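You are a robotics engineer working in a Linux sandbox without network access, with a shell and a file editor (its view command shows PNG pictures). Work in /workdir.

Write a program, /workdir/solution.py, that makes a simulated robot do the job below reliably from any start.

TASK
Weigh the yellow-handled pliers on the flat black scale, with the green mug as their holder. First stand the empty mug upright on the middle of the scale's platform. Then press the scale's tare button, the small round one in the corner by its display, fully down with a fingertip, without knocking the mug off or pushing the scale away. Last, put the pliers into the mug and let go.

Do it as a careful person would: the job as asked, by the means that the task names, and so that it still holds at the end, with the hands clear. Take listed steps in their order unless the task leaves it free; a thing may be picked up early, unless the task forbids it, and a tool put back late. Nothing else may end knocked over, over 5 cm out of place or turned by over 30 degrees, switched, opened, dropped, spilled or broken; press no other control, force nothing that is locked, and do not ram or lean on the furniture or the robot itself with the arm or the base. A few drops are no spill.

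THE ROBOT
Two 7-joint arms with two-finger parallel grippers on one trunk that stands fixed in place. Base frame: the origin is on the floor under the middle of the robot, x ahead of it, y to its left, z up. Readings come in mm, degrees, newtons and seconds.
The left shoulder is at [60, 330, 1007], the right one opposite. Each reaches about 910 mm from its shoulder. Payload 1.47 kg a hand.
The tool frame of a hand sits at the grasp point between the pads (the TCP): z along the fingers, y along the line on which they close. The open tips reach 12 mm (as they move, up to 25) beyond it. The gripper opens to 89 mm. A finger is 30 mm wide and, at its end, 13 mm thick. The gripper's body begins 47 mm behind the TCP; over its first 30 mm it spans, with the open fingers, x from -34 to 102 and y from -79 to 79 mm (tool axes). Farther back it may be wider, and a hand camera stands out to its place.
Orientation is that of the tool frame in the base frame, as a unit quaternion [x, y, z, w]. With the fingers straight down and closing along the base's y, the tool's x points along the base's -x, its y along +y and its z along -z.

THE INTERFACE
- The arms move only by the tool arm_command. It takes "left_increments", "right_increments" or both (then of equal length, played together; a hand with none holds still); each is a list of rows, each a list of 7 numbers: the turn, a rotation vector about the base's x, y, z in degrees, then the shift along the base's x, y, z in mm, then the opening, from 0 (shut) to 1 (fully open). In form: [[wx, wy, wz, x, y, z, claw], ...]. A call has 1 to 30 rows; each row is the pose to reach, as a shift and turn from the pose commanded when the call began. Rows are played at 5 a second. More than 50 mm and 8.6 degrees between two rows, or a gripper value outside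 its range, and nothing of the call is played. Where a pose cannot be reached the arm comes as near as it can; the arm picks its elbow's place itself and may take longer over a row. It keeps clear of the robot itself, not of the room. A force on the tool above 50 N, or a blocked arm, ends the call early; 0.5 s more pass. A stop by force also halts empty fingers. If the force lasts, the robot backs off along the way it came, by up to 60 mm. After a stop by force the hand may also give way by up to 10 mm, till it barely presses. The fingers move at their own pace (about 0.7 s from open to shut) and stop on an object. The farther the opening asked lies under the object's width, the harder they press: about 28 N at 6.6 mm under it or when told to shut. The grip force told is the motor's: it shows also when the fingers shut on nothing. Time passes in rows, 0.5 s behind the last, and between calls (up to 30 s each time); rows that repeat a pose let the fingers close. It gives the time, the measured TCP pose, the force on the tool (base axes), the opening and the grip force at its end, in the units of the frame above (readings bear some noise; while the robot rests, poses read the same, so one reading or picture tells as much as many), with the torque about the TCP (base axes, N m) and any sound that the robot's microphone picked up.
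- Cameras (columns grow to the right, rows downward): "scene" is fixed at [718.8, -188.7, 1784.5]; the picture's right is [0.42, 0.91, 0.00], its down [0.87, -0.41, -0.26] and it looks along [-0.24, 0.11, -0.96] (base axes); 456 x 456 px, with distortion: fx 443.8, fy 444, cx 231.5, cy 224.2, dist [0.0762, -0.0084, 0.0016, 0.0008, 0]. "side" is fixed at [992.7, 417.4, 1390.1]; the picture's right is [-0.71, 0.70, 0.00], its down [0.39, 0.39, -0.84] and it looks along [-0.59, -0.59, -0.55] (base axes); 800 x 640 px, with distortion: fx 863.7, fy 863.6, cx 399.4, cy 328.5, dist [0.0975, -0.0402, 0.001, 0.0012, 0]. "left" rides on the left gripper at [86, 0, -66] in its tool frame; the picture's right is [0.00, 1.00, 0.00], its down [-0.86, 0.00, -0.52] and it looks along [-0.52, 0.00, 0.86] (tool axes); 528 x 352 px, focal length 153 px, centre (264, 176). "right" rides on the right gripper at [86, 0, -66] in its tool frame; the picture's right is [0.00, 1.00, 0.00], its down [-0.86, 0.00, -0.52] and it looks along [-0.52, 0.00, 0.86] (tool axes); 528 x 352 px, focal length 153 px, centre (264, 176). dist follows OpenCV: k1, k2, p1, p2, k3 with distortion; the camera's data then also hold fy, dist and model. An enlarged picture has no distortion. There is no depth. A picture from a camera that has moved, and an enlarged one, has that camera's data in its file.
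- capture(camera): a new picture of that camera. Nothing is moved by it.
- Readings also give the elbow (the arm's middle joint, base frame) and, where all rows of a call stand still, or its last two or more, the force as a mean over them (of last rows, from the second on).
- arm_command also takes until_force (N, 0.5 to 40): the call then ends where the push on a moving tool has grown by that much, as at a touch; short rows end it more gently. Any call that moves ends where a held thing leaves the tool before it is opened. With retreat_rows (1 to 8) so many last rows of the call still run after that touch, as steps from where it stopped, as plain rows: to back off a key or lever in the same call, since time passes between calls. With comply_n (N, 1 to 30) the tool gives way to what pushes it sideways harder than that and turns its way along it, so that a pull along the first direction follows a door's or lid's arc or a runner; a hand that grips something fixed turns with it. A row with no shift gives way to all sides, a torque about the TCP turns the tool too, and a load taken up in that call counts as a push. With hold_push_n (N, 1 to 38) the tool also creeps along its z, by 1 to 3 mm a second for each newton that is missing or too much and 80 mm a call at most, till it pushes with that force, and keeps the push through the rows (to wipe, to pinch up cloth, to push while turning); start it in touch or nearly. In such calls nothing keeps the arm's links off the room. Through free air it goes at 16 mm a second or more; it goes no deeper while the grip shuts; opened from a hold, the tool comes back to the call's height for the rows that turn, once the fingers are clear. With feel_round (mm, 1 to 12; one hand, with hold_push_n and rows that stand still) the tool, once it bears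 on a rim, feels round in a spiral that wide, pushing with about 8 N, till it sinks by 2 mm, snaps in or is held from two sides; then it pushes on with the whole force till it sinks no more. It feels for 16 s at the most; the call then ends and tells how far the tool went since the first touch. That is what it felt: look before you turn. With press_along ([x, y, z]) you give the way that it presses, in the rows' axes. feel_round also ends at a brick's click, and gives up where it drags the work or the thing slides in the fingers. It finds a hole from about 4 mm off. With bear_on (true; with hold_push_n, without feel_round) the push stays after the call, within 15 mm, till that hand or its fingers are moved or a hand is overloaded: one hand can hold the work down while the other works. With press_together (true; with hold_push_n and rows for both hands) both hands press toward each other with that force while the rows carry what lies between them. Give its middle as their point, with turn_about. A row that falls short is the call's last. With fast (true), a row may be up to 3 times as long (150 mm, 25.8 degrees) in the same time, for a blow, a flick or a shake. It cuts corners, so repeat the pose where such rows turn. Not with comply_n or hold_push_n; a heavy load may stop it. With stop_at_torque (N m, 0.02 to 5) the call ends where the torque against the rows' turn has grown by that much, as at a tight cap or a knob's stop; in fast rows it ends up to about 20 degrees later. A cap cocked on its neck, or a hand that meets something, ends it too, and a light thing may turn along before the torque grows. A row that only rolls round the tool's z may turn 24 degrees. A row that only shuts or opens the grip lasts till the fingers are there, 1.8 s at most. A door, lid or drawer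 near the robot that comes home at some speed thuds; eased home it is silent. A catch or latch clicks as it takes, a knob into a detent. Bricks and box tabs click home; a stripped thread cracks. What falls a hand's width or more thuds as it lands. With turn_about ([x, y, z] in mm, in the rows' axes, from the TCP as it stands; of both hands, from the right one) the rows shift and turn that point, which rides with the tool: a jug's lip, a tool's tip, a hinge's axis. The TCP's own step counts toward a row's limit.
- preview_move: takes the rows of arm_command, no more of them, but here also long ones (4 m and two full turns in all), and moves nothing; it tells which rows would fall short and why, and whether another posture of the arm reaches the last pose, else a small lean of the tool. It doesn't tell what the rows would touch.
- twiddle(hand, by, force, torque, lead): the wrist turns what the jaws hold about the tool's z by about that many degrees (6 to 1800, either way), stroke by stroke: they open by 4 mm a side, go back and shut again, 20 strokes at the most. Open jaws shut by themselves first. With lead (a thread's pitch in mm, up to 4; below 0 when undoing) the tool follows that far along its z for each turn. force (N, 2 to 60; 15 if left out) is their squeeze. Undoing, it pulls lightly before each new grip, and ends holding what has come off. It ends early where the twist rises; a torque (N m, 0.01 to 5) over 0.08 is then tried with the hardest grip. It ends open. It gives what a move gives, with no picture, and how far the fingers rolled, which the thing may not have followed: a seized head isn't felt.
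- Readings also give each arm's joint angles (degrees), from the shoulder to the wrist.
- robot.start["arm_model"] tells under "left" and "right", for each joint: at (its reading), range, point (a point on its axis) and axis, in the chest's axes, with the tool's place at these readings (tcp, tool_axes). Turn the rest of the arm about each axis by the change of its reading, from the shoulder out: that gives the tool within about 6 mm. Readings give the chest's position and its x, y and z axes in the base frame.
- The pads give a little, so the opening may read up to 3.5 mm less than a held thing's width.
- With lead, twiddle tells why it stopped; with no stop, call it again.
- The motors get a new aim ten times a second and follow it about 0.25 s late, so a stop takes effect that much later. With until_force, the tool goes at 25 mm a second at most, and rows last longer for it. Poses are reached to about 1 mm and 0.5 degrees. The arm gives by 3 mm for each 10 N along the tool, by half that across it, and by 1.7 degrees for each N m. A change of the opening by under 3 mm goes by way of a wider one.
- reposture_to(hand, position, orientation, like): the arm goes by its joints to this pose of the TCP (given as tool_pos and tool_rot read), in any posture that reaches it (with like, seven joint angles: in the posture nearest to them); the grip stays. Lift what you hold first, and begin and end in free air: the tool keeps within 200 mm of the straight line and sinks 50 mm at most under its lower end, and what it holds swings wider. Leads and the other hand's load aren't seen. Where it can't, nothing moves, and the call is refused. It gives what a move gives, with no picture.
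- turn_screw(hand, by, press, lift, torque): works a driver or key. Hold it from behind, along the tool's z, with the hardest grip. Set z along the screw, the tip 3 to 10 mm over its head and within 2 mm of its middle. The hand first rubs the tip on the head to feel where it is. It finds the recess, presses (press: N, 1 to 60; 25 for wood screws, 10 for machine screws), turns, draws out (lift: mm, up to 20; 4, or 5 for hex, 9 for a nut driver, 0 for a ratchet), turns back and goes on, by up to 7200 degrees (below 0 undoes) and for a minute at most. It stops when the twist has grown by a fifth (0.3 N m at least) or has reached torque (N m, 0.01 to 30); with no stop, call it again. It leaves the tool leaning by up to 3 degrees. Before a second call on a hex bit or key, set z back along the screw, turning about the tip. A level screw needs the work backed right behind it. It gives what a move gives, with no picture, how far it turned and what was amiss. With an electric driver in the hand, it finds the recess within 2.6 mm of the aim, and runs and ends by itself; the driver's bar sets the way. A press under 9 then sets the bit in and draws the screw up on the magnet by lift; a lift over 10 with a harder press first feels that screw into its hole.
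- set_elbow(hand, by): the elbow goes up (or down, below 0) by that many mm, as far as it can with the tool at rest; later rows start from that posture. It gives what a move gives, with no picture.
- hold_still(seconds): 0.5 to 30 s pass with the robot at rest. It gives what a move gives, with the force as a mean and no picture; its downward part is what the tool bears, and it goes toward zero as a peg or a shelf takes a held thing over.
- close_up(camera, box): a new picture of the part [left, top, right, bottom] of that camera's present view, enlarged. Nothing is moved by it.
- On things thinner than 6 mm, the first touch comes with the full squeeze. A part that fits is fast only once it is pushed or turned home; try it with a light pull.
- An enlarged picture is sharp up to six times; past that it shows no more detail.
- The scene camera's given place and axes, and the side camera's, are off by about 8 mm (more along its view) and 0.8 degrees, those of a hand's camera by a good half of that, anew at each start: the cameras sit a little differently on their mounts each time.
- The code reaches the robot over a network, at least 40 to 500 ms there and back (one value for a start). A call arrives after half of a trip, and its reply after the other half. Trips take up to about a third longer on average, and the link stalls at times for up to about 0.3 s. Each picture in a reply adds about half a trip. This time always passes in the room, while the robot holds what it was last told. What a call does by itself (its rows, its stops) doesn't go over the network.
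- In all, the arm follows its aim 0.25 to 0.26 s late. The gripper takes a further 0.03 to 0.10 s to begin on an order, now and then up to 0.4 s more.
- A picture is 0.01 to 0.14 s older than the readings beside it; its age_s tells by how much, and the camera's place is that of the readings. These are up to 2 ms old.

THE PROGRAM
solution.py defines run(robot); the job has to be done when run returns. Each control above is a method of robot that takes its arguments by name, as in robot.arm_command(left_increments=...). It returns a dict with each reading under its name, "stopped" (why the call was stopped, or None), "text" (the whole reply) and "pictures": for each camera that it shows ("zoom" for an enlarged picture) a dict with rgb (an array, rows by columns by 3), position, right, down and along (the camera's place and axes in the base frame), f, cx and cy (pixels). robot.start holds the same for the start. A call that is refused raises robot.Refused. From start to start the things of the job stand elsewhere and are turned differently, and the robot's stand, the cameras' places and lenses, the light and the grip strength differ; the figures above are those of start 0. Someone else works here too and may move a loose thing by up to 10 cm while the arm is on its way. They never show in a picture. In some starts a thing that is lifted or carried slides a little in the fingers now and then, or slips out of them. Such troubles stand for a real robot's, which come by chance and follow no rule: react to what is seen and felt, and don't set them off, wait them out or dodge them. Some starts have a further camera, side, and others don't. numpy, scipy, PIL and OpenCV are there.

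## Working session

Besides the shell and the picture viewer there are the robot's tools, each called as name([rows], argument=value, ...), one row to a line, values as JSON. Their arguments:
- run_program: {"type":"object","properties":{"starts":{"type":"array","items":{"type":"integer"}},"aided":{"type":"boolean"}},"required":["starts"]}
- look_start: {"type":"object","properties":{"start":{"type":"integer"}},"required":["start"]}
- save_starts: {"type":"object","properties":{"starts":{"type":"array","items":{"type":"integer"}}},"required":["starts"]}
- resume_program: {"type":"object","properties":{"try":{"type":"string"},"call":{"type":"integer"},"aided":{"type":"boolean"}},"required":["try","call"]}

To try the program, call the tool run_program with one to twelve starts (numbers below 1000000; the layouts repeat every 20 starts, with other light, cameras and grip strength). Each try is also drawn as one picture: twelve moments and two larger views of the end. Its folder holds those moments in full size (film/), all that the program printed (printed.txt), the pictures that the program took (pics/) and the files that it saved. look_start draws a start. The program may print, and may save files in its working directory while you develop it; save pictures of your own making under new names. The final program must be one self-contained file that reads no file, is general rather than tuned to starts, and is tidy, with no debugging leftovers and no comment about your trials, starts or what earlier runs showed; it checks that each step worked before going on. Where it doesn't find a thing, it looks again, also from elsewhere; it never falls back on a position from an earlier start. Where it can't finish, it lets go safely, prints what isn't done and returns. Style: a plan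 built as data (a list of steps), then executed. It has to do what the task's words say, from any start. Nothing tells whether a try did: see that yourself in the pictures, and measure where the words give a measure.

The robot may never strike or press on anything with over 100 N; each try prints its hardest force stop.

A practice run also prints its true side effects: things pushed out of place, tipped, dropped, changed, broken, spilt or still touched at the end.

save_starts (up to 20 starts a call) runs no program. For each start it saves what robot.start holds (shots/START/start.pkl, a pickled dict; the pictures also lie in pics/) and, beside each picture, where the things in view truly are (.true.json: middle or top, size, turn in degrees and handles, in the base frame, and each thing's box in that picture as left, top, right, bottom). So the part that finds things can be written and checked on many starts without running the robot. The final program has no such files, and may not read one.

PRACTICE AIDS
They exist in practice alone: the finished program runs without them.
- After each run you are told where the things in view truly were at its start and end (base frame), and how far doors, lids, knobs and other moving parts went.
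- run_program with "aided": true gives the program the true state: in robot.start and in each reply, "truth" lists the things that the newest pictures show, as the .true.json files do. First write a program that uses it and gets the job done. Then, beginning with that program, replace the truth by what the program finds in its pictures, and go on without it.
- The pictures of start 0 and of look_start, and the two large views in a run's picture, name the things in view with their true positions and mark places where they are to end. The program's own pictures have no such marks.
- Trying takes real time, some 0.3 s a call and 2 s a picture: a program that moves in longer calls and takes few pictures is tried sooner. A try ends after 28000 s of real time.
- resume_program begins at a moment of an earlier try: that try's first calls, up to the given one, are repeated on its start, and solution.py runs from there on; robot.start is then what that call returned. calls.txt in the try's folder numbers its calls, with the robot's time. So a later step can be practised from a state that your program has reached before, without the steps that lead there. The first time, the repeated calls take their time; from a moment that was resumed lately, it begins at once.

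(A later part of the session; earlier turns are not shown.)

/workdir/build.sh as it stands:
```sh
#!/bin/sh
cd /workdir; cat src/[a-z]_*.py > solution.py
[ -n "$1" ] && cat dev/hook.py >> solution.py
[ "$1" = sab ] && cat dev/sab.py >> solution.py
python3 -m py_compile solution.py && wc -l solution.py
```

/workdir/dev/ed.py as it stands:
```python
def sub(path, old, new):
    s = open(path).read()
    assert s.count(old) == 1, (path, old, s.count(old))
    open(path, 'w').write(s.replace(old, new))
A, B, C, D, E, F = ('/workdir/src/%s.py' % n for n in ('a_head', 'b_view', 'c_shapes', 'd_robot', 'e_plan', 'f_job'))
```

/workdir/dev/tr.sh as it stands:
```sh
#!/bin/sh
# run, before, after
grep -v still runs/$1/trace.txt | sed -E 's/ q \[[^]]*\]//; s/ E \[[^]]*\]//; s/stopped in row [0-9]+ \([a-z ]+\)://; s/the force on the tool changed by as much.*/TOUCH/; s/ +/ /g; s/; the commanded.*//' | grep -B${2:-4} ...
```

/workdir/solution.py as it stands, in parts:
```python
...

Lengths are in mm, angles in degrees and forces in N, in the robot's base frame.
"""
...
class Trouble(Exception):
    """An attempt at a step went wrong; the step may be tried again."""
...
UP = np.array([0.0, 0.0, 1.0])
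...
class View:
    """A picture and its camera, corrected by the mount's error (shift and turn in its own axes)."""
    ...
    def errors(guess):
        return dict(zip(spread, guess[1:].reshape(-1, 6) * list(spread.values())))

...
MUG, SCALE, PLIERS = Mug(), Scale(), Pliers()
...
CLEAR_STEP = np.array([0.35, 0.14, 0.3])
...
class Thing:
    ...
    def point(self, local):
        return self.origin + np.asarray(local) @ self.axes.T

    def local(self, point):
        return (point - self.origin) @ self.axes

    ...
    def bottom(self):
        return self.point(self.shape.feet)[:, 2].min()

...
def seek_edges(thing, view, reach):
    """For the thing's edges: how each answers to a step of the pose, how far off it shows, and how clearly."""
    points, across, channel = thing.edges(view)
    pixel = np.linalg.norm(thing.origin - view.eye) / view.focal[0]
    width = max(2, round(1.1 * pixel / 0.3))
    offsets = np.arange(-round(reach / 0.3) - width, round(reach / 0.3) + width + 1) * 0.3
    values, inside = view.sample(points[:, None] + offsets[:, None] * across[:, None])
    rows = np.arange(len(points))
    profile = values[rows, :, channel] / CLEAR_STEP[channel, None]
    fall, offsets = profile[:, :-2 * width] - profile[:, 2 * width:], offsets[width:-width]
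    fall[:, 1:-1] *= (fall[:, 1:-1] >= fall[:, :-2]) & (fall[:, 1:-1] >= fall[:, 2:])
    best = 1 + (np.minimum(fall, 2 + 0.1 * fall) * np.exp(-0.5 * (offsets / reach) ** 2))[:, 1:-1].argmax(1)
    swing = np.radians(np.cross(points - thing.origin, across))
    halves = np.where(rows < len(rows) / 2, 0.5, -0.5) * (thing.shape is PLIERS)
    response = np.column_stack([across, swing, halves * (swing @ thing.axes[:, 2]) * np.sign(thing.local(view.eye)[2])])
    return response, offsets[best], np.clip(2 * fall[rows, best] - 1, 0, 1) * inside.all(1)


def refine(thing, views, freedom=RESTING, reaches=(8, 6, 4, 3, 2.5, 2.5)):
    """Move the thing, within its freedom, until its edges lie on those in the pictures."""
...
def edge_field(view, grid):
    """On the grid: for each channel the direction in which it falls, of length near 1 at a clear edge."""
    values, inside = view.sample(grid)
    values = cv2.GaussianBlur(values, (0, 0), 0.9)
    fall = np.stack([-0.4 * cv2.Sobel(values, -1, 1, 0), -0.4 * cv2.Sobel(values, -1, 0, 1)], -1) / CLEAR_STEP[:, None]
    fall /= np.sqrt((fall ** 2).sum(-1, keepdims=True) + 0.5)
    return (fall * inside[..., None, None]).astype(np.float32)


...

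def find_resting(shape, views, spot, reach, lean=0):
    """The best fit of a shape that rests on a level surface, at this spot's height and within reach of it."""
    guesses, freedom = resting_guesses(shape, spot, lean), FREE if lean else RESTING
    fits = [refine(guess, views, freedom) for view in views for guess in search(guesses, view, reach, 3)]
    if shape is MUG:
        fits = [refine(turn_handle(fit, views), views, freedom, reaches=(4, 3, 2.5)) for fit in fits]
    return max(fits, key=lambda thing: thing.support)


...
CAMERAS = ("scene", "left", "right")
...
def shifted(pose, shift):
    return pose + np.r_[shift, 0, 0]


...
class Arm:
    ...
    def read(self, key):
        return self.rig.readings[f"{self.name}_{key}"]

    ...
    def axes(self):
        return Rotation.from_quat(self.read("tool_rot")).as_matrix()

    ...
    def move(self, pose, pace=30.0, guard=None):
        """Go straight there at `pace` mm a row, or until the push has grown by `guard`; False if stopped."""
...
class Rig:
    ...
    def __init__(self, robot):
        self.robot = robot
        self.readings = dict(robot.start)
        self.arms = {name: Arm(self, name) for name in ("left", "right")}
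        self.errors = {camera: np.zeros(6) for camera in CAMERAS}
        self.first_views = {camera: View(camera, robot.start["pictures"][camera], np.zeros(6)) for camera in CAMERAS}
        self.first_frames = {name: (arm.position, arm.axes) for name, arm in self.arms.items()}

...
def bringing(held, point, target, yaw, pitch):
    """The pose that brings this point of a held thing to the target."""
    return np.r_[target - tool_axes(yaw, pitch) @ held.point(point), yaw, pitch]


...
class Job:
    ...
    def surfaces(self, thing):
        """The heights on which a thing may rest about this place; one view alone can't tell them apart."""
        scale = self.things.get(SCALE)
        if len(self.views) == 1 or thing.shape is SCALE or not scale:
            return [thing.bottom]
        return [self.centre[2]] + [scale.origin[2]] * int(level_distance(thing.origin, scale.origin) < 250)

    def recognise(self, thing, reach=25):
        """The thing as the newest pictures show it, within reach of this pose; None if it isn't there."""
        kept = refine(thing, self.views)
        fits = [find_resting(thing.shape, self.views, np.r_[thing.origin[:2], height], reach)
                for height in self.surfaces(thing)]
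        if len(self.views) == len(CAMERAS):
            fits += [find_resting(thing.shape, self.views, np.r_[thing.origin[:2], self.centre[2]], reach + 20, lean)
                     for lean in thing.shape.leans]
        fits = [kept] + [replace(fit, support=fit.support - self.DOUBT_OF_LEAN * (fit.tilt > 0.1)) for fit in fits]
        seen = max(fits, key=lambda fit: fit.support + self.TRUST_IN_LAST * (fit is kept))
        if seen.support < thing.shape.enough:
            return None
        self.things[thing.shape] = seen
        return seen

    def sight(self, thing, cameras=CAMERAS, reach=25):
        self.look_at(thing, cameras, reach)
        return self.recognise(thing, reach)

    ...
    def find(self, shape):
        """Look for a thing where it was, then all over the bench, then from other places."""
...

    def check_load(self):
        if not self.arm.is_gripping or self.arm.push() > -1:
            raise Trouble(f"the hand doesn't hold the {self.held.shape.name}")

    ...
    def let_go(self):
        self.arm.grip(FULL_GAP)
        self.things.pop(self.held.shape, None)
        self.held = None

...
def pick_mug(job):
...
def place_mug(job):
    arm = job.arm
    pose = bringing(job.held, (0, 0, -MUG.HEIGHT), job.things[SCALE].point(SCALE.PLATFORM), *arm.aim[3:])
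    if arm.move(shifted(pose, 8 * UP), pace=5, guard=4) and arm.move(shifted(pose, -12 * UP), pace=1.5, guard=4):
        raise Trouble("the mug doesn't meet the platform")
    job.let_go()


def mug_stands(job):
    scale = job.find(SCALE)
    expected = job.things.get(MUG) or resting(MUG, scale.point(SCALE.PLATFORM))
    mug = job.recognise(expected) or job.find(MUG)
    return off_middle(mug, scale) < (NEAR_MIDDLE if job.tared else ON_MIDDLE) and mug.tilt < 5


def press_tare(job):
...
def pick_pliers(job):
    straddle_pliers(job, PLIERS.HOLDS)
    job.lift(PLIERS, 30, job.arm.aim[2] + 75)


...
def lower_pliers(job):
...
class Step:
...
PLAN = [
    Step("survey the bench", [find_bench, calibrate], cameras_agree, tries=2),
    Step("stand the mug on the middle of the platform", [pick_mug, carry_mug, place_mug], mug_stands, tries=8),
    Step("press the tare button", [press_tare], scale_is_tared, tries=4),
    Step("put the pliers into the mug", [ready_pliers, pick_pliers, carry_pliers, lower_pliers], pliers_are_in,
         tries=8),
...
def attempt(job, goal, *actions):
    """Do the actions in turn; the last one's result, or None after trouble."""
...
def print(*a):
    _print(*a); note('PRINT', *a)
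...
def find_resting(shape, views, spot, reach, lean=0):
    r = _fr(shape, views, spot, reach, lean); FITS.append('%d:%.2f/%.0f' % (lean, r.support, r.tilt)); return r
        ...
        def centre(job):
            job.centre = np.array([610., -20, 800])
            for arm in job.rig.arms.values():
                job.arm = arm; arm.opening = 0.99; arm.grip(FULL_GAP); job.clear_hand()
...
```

```bash
cd /workdir; dev/tr.sh 016_start69 6 12 | cut -c1-200; for s in 66 67 62 74; do grep SEAT runs/016_start$s/trace.txt | sed -E 's/ +/ /g' | cut -c1-170; done
```

```text
SEE 24 ['l'] mug [863.8 92. 893.9] yaw -160 tilt 0 gape 0 s 0.71 ERR [-0.6 -0.7 -1.1] a -1 ttilt 0
 50.2 l pick_mug/lift/grip [863.1 92.5 885.9 -16.4 45.3] F [0.4, 0.7, -0.1] gap 79.6 28.0 
 52.4 l pick_mug/lift/go [863.1 92.5 934.3 -16.4 45. ] F [0.2, 0.0, -3.2] gap 79.6 28.5 
SEAT 25 mug [863.6 90.9 943.3] yaw -159 tilt 3 gape 0 s 0.55 ERR [-0.9 -1.8 0.3] a 0 ttilt 0 shift [ 0.8 1.2 -0.8] turn [ 2.4 -0. 1.4]
 56.8 l carry_mug/go [863.1 92.2 932.7 -16.5 45.1] F [-0.4, 0.4, -3.7] gap 79.6 28.1 
 59.0 l carry_mug/go [738.2 124.8 934.4 -16.6 45.4] F [0.8, -0.6, 0.7] gap 45.1 0.1 the held thing left the tool
PRINT stand the mug on the middle of the platform: the left arm stopped: the held thing left the tool
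 60.4 l clear_hand/let_go/grip [737.8 124.3 933.5 -16.7 45.3] F [0.5, -0.2, 0.3] gap 88.7 0.1 
 62.1 l clear_hand [690.4 139.2 982.5 -16.7 45.3] F [0.3, 0.0, -0.4] gap 88.7 0.0 
 63.4 l clear_hand [ 690. 139.7 1032.8 -16.8 45.2] F [0.0, -0.4, -0.2] gap 88.7 0.1 
 65.9 l clear_hand/swing [ 475.4 390.2 1114. -65.6 52.2] F [0.5, 0.3, -0.3] gap 88.7 0.0 
SEE 27 ['s', 'l', 'r'] scale [578.8 149.5 816.9] yaw -0 tilt 0 gape 0 s 0.83 ERR [-1.2 -0.5 -1.1] a -0 ttilt 0
SEE 27 ['s', 'l', 'r'] NONE mug 0:0.00/0 0:0.00/0 14:0.00/12 26:0.02/31
SEE 33 ['s', 'l', 'r'] mug [824.1 104.6 893.9] yaw -158 tilt 0 gape 0 s 0.51 ERR [-2.3 -0.4 -1.1] a -0 ttilt 0 0:0.51/0 0:0.40/0 14:0.55/3 26:0.55/3
SEE 36 ['s', 'l', 'r'] mug [824.1 104.6 893.9] yaw -158 tilt 0 gape 0 s 0.54 ERR [-2.2 -0.4 -1.1] a -0 ttilt 0 0:0.54/0 0:0.41/0 14:0.57/2 26:0.57/2
YELLOW 0.0 0.0
 89.5 l pick_mug/approach/swing [ 769.9 114.8 1033.7 -11.6 30. ] F [0.5, 0.0, -0.6] gap 88.7 0.0 
 90.8 l pick_mug/approach/go [770. 115.3 970.9 -11.6 30. ] F [-0.3, -0.3, 0.6] gap 88.7 0.1 
SEE 39 ['l'] mug [824.1 104.5 893.9] yaw -158 tilt 0 gape 0 s 0.90 ERR [-2.2 -0.5 -1.1] a 0 ttilt 0
 93.6 l pick_mug/approach/go [789.6 111.7 936.3 -11.6 30. ] F [-0.2, 0.1, -0.4] gap 88.7 0.0 
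SEE 40 ['l'] NONE mug
SEE 41 ['l'] mug [881.9 69.7 893.9] yaw -152 tilt 0 gape 0 s 0.24 ERR [-2.9 -0.5 -1.1] a 2 ttilt 0
PRINT stand the mug on the middle of the platform: the mug can't be seen at the expected place
 96.1 l clear_hand [756. 118. 996.7 -11.6 30. ] F [0.5, -0.1, 0.4] gap 88.7 0.1 
 97.3 l clear_hand [ 756.2 118.7 1033.4 -11.6 30. ] F [-0.1, -0.1, 0.7] gap 88.7 0.1 
 100.0 l clear_hand/swing [ 475.6 389.7 1114.3 -65.9 52.3] F [-0.6, -0.1, -0.2] gap 88.7 0.0 
SEE 42 ['s', 'l', 'r'] scale [578.8 149.5 816.9] yaw -0 tilt 0 gape 0 s 0.82 ERR [-1.2 -0.5 -1.1] a -0 ttilt 0
SEE 42 ['s', 'l', 'r'] NONE mug 0:0.11/0 14:0.11/3 26:0.11/3
SEE 45 ['s', 'l', 'r'] mug [882.7 69.7 893.9] yaw -154 tilt 0 gape 0 s 0.53 ERR [-2.1 -0.5 -1.1] a -0 ttilt 0 0:0.55/0 14:0.59/2 26:0.57/2
SEE 48 ['s', 'l', 'r'] mug [882.7 69.7 893.9] yaw -154 tilt 0 gape 0 s 0.53 ERR [-2.1 -0.5 -1.1] a -0 ttilt 0 0:0.54/0 14:0.59/2 26:0.58/2
YELLOW 0.0 0.0
 118.7 l pick_mug/approach/swing [ 800.6 87.5 1033.7 -12.4 49.8] F [-0.5, -0.2, -0.2] gap 88.7 0.0 
 120.0 l pick_mug/approach/go [800. 88.1 956.1 -12.4 49.9] F [-0.1, 0.2, 0.2] gap 88.7 0.0 
SEE 51 ['l'] mug [882.7 69.5 893.9] yaw -153 tilt 0 gape 0 s 0.46 ERR [-2.1 -0.7 -1.1] a 1 ttilt 0
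 122.8 l pick_mug/approach/go [829.8 81.3 930.6 -12.4 49.9] F [0.7, 0.3, -0.2] gap 88.7 0.1 
SEAT 25 mug [875.8 26.5 943.6] yaw 72 tilt 2 gape 0 s 0.50 ERR [0.9 0.4 0.6] a -2 ttilt 1 shift [1.6 0. 0. ] turn [ 6. -1.4 -4.7]
SEAT 27 mug [577.7 169.9 938.2] yaw 95 tilt 1 gape 0 s 0.53 ERR [-1. -0.5 1.2] a -0 ttilt 0 shift [-4.1 -0.1 1.3] turn [2.3 0.1 0.1]
SEAT 25 mug [870.5 58.2 945.9] yaw -36 tilt 3 gape 0 s 0.55 ERR [ 0.3 -1.8 0.9] a -4 ttilt 0 shift [ 1.8 1.3 -0.3] turn [-2.8 0.2 4.5]
SEAT 27 mug [580. 161.6 942.8] yaw -10 tilt 2 gape 0 s 0.60 ERR [ 0.6 -1.6 0.8] a -3 ttilt 1 shift [-0.3 -0.6 -0.1] turn [-0.2 0.4 -0.5]
SEAT 25 mug [850.8 7.2 942.2] yaw 89 tilt 3 gape 0 s 0.56 ERR [-0.5 0.9 0.2] a 1 ttilt 0 shift [ 1.4 -0.7 -0.5] turn [ 0.5 0.4 -3. ]
SEAT 27 mug [577. 120.4 941.7] yaw 107 tilt 1 gape 0 s 0.69 ERR [-1.1 1.3 -0.3] a 1 ttilt 1 shift [ 0. -0.1 0.3] turn [ 1. -0.3 1.9]
SEAT 25 mug [884.9 -51.3 943.9] yaw -178 tilt 3 gape 0 s 0.67 ERR [-1.8 0.7 0.9] a -1 ttilt 0 shift [ 1. -0.8 -1.1] turn [-2.9 0.4 -1.6]
SEAT 27 mug [578.1 72. 943.1] yaw -173 tilt 1 gape 0 s 0.70 ERR [-0.5 1. 0.1] a 1 ttilt 1 shift [0.9 0.9 0.7] turn [ 2.9 -1. 1.7]
```

```bash
cd /workdir; ./build.sh; python3 - <<'EOF'
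import ast,collections,re
src=open('solution.py').read(); t=ast.parse(src)
words=collections.Counter(re.findall(r'[A-Za-z_]\w*',src))
for n in ast.walk(t):
    names=[]
    if isinstance(n,(ast.FunctionDef,ast.ClassDef)): names=[n.name]
    elif isinstance(n,ast.Name) and isinstance(n.ctx,ast.Store): names=[n.id]
    elif isinstance(n,ast.Attribute) and isinstance(n.ctx,ast.Store): names=[n.attr]
    elif isinstance(n,ast.alias): names=[n.name]
    for x in names:
        if words[x]<2: print('unused',x)
for f in ast.walk(t):
    if isinstance(f,ast.FunctionDef):
        st={n.id for n in ast.walk(f) if isinstance(n,ast.Name) and isinstance(n.ctx,ast.Store)}|{a.arg for a in f.args.args}
        ld={n.id for n in ast.walk(f) if isinstance(n,ast.Name) and isinstance(n.ctx,ast.Load)}
        if st-ld-{'_','self'}: print(f.name,st-ld)
for i,l in enumerate(src.split('\n'),1):
    if len(l)>116: print(i,len(l),l[:70])
EOF
sed -n '/^OVER_PLATFORM/,$p' solution.py
```

```text
1197 solution.py
unused numpy
search {'score', '_'}
edges {'gape'}
edges {'gape'}
378 120     response = np.column_stack([across, swing, halves * (swing @ thing
402 119     fall = np.stack([-0.4 * cv2.Sobel(values, -1, 1, 0), -0.4 * cv2.So
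634 117         self.first_views = {camera: View(camera, robot.start["pictures
866 117             fits += [find_resting(thing.shape, self.views, np.r_[thing
1185 117     return next((index for index, step in enumerate(PLAN[:count]) if n
OVER_PLATFORM = 30.0
ON_MIDDLE, NEAR_MIDDLE = 8.0, 16.0


def find_bench(job):
    """The bench's height, from its grain ahead of the hands; if it doesn't show, they look farther out."""
    arms = job.rig.arms.values()
    hands, shoulders = np.mean([(arm.position, arm.shoulder) for arm in arms], axis=0)
    ahead = np.r_[(hands + 250 * heading(bearing(hands)))[:2], shoulders[2] - 250]
    for _ in range(3):
        pairs = match_texture([job.rig.capture(camera) for camera in CAMERAS], ahead, 450)
        if pairs:
            job.centre = np.r_[ahead[:2], commonest_height(pairs, ahead[2] + np.arange(-250, 250, 5))]
            return
        for arm in arms:
            arm.go(arm.aim + [0, 0, 0, 0, 15])
    raise Trouble("can't make out the bench")


def calibrate(job):
    """Look at the bench from several sides and adjust the cameras until they agree."""
    views = []
    for arm in job.rig.arms.values():
        views.append(job.rig.look(arm.name, job.centre, 250))
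        for station in job.stations(arm):
            arm.swing(station)
            views.append(job.rig.look(arm.name, job.centre, 220))
    views.append(job.rig.look("scene", job.centre, 280))
    pairs = match_texture(views, job.centre, 350)
    if {view.camera for pair in pairs for view in pair[::2]} != set(CAMERAS):
        raise Trouble("the cameras share too little of the bench")
    job.rig.errors, job.centre[2], job.misfit = adjust_cameras(pairs, job.centre[2])


def cameras_agree(job):
    return job.misfit < 1.5


def off_middle(mug, scale):
    """How far the mug's foot is from the middle of the platform."""
    return np.linalg.norm(scale.local(mug.point((0, 0, -MUG.HEIGHT))) - SCALE.PLATFORM)


def pick_mug(job):
    scale, mug = job.things.get(SCALE) or job.find(SCALE), job.find(MUG)
    if handles_stick_out(mug, job.views):
        raise Trouble("the pliers are in the mug")
    job.tared = False
    job.arm, pose = job.choose_grasp(mug, mug_grasps(job.rig.arms.values(), mug))
    job.approach(mug, pose, distances=(110, 70, 35, 0))
    job.lift(MUG, 45, pose[2] + scale.origin[2] + OVER_PLATFORM - mug.bottom)


def over_platform(job):
    """The pose that holds the mug just over the middle of the platform."""
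    pose, = best_of(mug_placings(job.arm, job.held, job.things[SCALE]), "stand the mug on the scale")
    return shifted(pose, OVER_PLATFORM * UP)


def carry_mug(job):
    """Bring it over the platform, seeing before and after how it sits in the fingers."""
    arm, gripped = job.arm, job.held
    job.check_seat()
    if job.held.distance(gripped) > 12:
        raise Trouble("the mug slid in the fingers")
    for _ in range(3):
        pose = over_platform(job)
        arm.go(at_height(arm.aim, pose[2]), pace=8)
        arm.go(pose, pace=20)
        arm.way_back = [shifted(pose, -(OVER_PLATFORM + 12) * UP)]
        job.check_seat()
        job.confirm(job.things[SCALE], CAMERAS, leeway=150)
        if arm.is_at(over_platform(job)):
            return
    raise Trouble("the mug doesn't get over the platform")


def place_mug(job):
    arm = job.arm
    pose = bringing(job.held, (0, 0, -MUG.HEIGHT), job.things[SCALE].point(SCALE.PLATFORM), *arm.aim[3:])
    if arm.move(shifted(pose, 8 * UP), pace=5, guard=4) and arm.move(shifted(pose, -12 * UP), pace=1.5, guard=4):
        raise Trouble("the mug doesn't meet the platform")
    job.let_go()


def mug_stands(job):
    scale = job.find(SCALE)
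    expected = job.things.get(MUG) or resting(MUG, scale.point(SCALE.PLATFORM))
    mug = job.recognise(expected) or job.find(MUG)
    return off_middle(mug, scale) < (NEAR_MIDDLE if job.tared else ON_MIDDLE) and mug.tilt < 5


def press_tare(job):
    scale, mug = job.things[SCALE], job.things[MUG]
    job.arm, = best_of(pressing_arms(job.rig.arms.values(), scale, mug), "press the button")
    arm = job.arm
    arm.swing(job.hover(over_button(arm, scale, mug, 0)))
    arm.grip(0)
    arm.go(over_button(arm, scale, mug, 110))
    for height in (50, 8):
        scale = job.confirm(scale, [arm.name])
        arm.go(over_button(arm, scale, mug, height), guard=6)
    arm.move(over_button(arm, scale, mug, -6), pace=1, guard=4)
    arm.command([[0, 0, 0, 0, 0, 0, arm.opening]] * 10, hold_push_n=10)
    pressed = arm.push() > 7 and arm.is_at(over_button(arm, scale, mug, -2))
    arm.go(over_button(arm, scale, mug, 110))
    arm.grip(FULL_GAP)
    scale = job.confirm(scale, [arm.name])
    job.tared = pressed and read_display(scale, job.views[0]) != "load"


def scale_is_tared(job):
    return job.tared


def straddle_pliers(job, places):
    """Bring the fingers down on both sides of the pliers, at one of these places; the gap they then have."""
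    pliers = job.things[PLIERS]
    grasps = pliers_grasps(job.rig.arms.values(), pliers, places, job.things[MUG], job.views[0])
    job.arm, pose, gap = job.choose_grasp(pliers, grasps)
    job.arm.grip(gap)
    job.approach(pliers, pose, distances=(110, 65, 28, 0))
    return gap


def ready_pliers(job):
    """If they can't be held by their handles as they lie, squeeze them shut and slide them to a better place."""
    arms, pliers = job.rig.arms.values(), job.find(PLIERS)
    holds = pliers_grasps(arms, pliers, PLIERS.HOLDS, job.things[MUG], job.views[0])
    if pliers.gape > 9 or not any(holds) or job.tried_on(pliers):
        slide, = best_of(pliers_slides(arms, pliers, job.rig.look("scene", pliers.middle, 200)), "slide the pliers")
        gap = straddle_pliers(job, PLIERS.SQUEEZES + PLIERS.HOLDS)
        job.arm.grip(0)
        job.arm.move(shifted(job.arm.aim, slide), pace=8, guard=8)
        job.arm.grip(gap)
        job.clear_hand()
        job.find(PLIERS)


def pick_pliers(job):
    straddle_pliers(job, PLIERS.HOLDS)
    job.lift(PLIERS, 30, job.arm.aim[2] + 75)


def carry_pliers(job):
    """Turn them nose down beside the mug, then bring them over it."""
    arm, mug = job.arm, job.things[MUG]
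    yaw, = best_of(insertions(arm, mug), "reach over the mug")
    beside, = best_of(turning_places(arm, mug), "turn the pliers upright")
    arm.go(beside, pace=20)
    arm.go(np.r_[beside[:2], over_mug(job.held, mug, beside[3])[2:]], pace=20)
    job.check_seat()
    over = over_mug(job.held, mug, yaw)
    arm.go(at_height(arm.aim, over[2]))
    arm.go(over, pace=20)


def lower_pliers(job):
    arm = job.arm
    for _ in range(3):
        job.check_seat()
        mug = job.confirm(job.things[MUG], ["scene", job.rig.other(arm).name], leeway=NEAR_MIDDLE)
        if off_middle(mug, job.things[SCALE]) > NEAR_MIDDLE:
            raise Trouble("the mug has left the middle of the platform")
        over = over_mug(job.held, mug, arm.aim[3])
        arm.go(over)
        nose = carried(job.held, over).point((PLIERS.NOSE, 0, 0))
        bottom = shifted(over, (mug.origin[2] - MUG.DEPTH - nose[2]) * UP)
        arm.move(shifted(bottom, -5 * UP), pace=4.5, guard=4)
        if arm.position[2] < bottom[2] + 15:
            job.let_go()
            return
        arm.go(over)
    raise Trouble("the pliers don't go into the mug")


def pliers_are_in(job):
    """Their handles stick out of the mug, and the scale has taken their weight."""
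    scale, mug = job.things[SCALE], job.things[MUG]
    views = [job.rig.look(camera, mug.origin, 170) for camera in CAMERAS]
    return handles_stick_out(mug, views) and all(read_display(scale, view) != "zero" for view in views)


@dataclass
class Step:
    goal: str
    actions: list
    check: object
    tries: int


PLAN = [
    Step("survey the bench", [find_bench, calibrate], cameras_agree, tries=2),
    Step("stand the mug on the middle of the platform", [pick_mug, carry_mug, place_mug], mug_stands, tries=8),
    Step("press the tare button", [press_tare], scale_is_tared, tries=4),
    Step("put the pliers into the mug", [ready_pliers, pick_pliers, carry_pliers, lower_pliers], pliers_are_in,
         tries=8),
]


def attempt(job, goal, *actions):
    """Do the actions in turn; the last one's result, or None after trouble."""
    try:
        return [action(job) for action in actions][-1]
    except (Trouble, np.linalg.LinAlgError, cv2.error) as trouble:
        print(f"{goal}: {trouble}")
        return None


def first_undone(job, count):
    """The first of the plan's first `count` steps whose goal doesn't hold, else the one after them."""
    return next((index for index, step in enumerate(PLAN[:count]) if not attempt(job, step.goal, step.check)), count)


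def run(robot):
    """Take the steps in their order; after each, go back to the first whose goal doesn't hold."""
    job, index = Job(robot), 0
    tries_left = [step.tries for step in PLAN]
    while index < len(PLAN) and tries_left[index]:
        tries_left[index] -= 1
        attempt(job, PLAN[index].goal, *PLAN[index].actions)
        attempt(job, "clear the hands", Job.clear_hand)
        index = first_undone(job, index + 1)
    print("Not done: " + "; ".join(step.goal for step in PLAN[index:]) if PLAN[index:] else "Done.")
```

```bash
cd /workdir; cat > /tmp/e6.py <<'EOF'
exec(open('/workdir/dev/ed.py').read())
sub(A, '''Lengths are in mm,''', '''The cameras are adjusted to each other on the bench's grain, and things are found by fitting their outlines
to the pictures. PLAN, near the end of the file, lists the steps, each with the check of its goal.

Lengths are in mm,''')
sub(C, '''    halves = np.where(rows < len(rows) / 2, 0.5, -0.5) * (thing.shape is PLIERS)
    response = np.column_stack([across, swing, halves * (swing @ thing.axes[:, 2]) * np.sign(thing.local(view.eye)[2])])
''', '''    halves = np.where(rows < len(rows) / 2, 0.5, -0.5) * np.sign(thing.local(view.eye)[2]) * (thing.shape is PLIERS)
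    response = np.column_stack([across, swing, halves * (swing @ thing.axes[:, 2])])
''')
sub(C, '''    fall = np.stack([-0.4 * cv2.Sobel(values, -1, 1, 0), -0.4 * cv2.Sobel(values, -1, 0, 1)], -1) / CLEAR_STEP[:, None]
''', '''    fall = -0.4 * np.stack([cv2.Sobel(values, -1, 1, 0), cv2.Sobel(values, -1, 0, 1)], -1) / CLEAR_STEP[:, None]
''')
sub(D, '''        self.first_views = {camera: View(camera, robot.start["pictures"][camera], np.zeros(6)) for camera in CAMERAS}
''', '''        self.first_views = {camera: View(camera, robot.start["pictures"][camera], self.errors[camera])
                            for camera in CAMERAS}
''')
sub(F, '''        kept = refine(thing, self.views)
        fits = [find_resting(thing.shape, self.views, np.r_[thing.origin[:2], height], reach)
                for height in self.surfaces(thing)]
        if len(self.views) == len(CAMERAS):
            fits += [find_resting(thing.shape, self.views, np.r_[thing.origin[:2], self.centre[2]], reach + 20, lean)
                     for lean in thing.shape.leans]
''', '''        shape, place, kept = thing.shape, thing.origin[:2], refine(thing, self.views)
        fits = [find_resting(shape, self.views, np.r_[place, height], reach) for height in self.surfaces(thing)]
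        if len(self.views) == len(CAMERAS):
            fits += [find_resting(shape, self.views, np.r_[place, self.centre[2]], reach + 20, lean)
                     for lean in shape.leans]
''')
sub(F, '''        if seen.support < thing.shape.enough:
            return None
        self.things[thing.shape] = seen
''', '''        if seen.support < shape.enough:
            return None
        self.things[shape] = seen
''')
sub(F, '''    return next((index for index, step in enumerate(PLAN[:count]) if not attempt(job, step.goal, step.check)), count)
''', '''    for index, step in enumerate(PLAN[:count]):
        if not attempt(job, step.goal, step.check):
            return index
    return count
''')
sub(F, '''def pick_mug(job):
    scale, mug = job.things.get(SCALE) or job.find(SCALE), job.find(MUG)
''', '''def pick_mug(job):
    """Grip the empty mug and lift it just high enough to pass over the scale; a tare before this is void."""
    scale = job.things.get(SCALE) or job.find(SCALE)
    mug = job.find(MUG)
''')
sub(F, '''def place_mug(job):
    arm = job.arm
    pose = bringing(job.held, (0, 0, -MUG.HEIGHT), job.things[SCALE].point(SCALE.PLATFORM), *arm.aim[3:])
    if arm.move(shifted(pose, 8 * UP), pace=5, guard=4) and arm.move(shifted(pose, -12 * UP), pace=1.5, guard=4):
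        raise Trouble("the mug doesn't meet the platform")
    job.let_go()
''', '''def place_mug(job):
    """Lower it, slowly at the end, until the platform is felt to take it."""
    arm = job.arm
    pose = bringing(job.held, (0, 0, -MUG.HEIGHT), job.things[SCALE].point(SCALE.PLATFORM), *arm.aim[3:])
    for height, pace in ((8, 5), (-12, 1.5)):
        if not arm.move(shifted(pose, height * UP), pace, guard=4):
            job.let_go()
            return
    raise Trouble("the mug doesn't meet the platform")
''')
sub(F, '''def mug_stands(job):
''', '''def mug_stands(job):
    """It is seen upright on the middle of the platform."""
''')
sub(F, '''def press_tare(job):
''', '''def press_tare(job):
    """Push the button to its stop with the shut fingertips, then read the display."""
''')
sub(F, '''def pick_pliers(job):
''', '''def pick_pliers(job):
    """Grip them across their handles and lift them."""
''')
sub(F, '''def lower_pliers(job):
''', '''def lower_pliers(job):
    """Feel them down into the mug, and let go once their nose is at its bottom."""
''')
sub(F, '''class Step:
''', '''class Step:
    """A goal, the actions that lead to it, the check that it holds, and how often it may be tried."""

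''')
sub(F, '''    def sight(self, thing, cameras=CAMERAS, reach=25):
''', '''    def sight(self, thing, cameras=CAMERAS, reach=25):
        """Take new pictures of this place and recognise the thing in them."""
''')
sub(F, '''    def check_load(self):
''', '''    def check_load(self):
        """The fingers must press on something, and its weight must pull on the hand."""
''')
sub(C, '''def find_resting(shape, views, spot, reach, lean=0):''', '''def find_resting(shape, views, spot, reach, lean=0):''')
EOF
python3 /tmp/e6.py && ./build.sh && awk 'length>118' solution.py; grep -niE "trial|start [0-9]|debug|truth|open\(|run [0-9]" solution.py; cp -r src dev/src_017; md5sum solution.py
```

```text
1216 solution.py
62de1492d1d398673fac26bfb9b9dc77  solution.py
```

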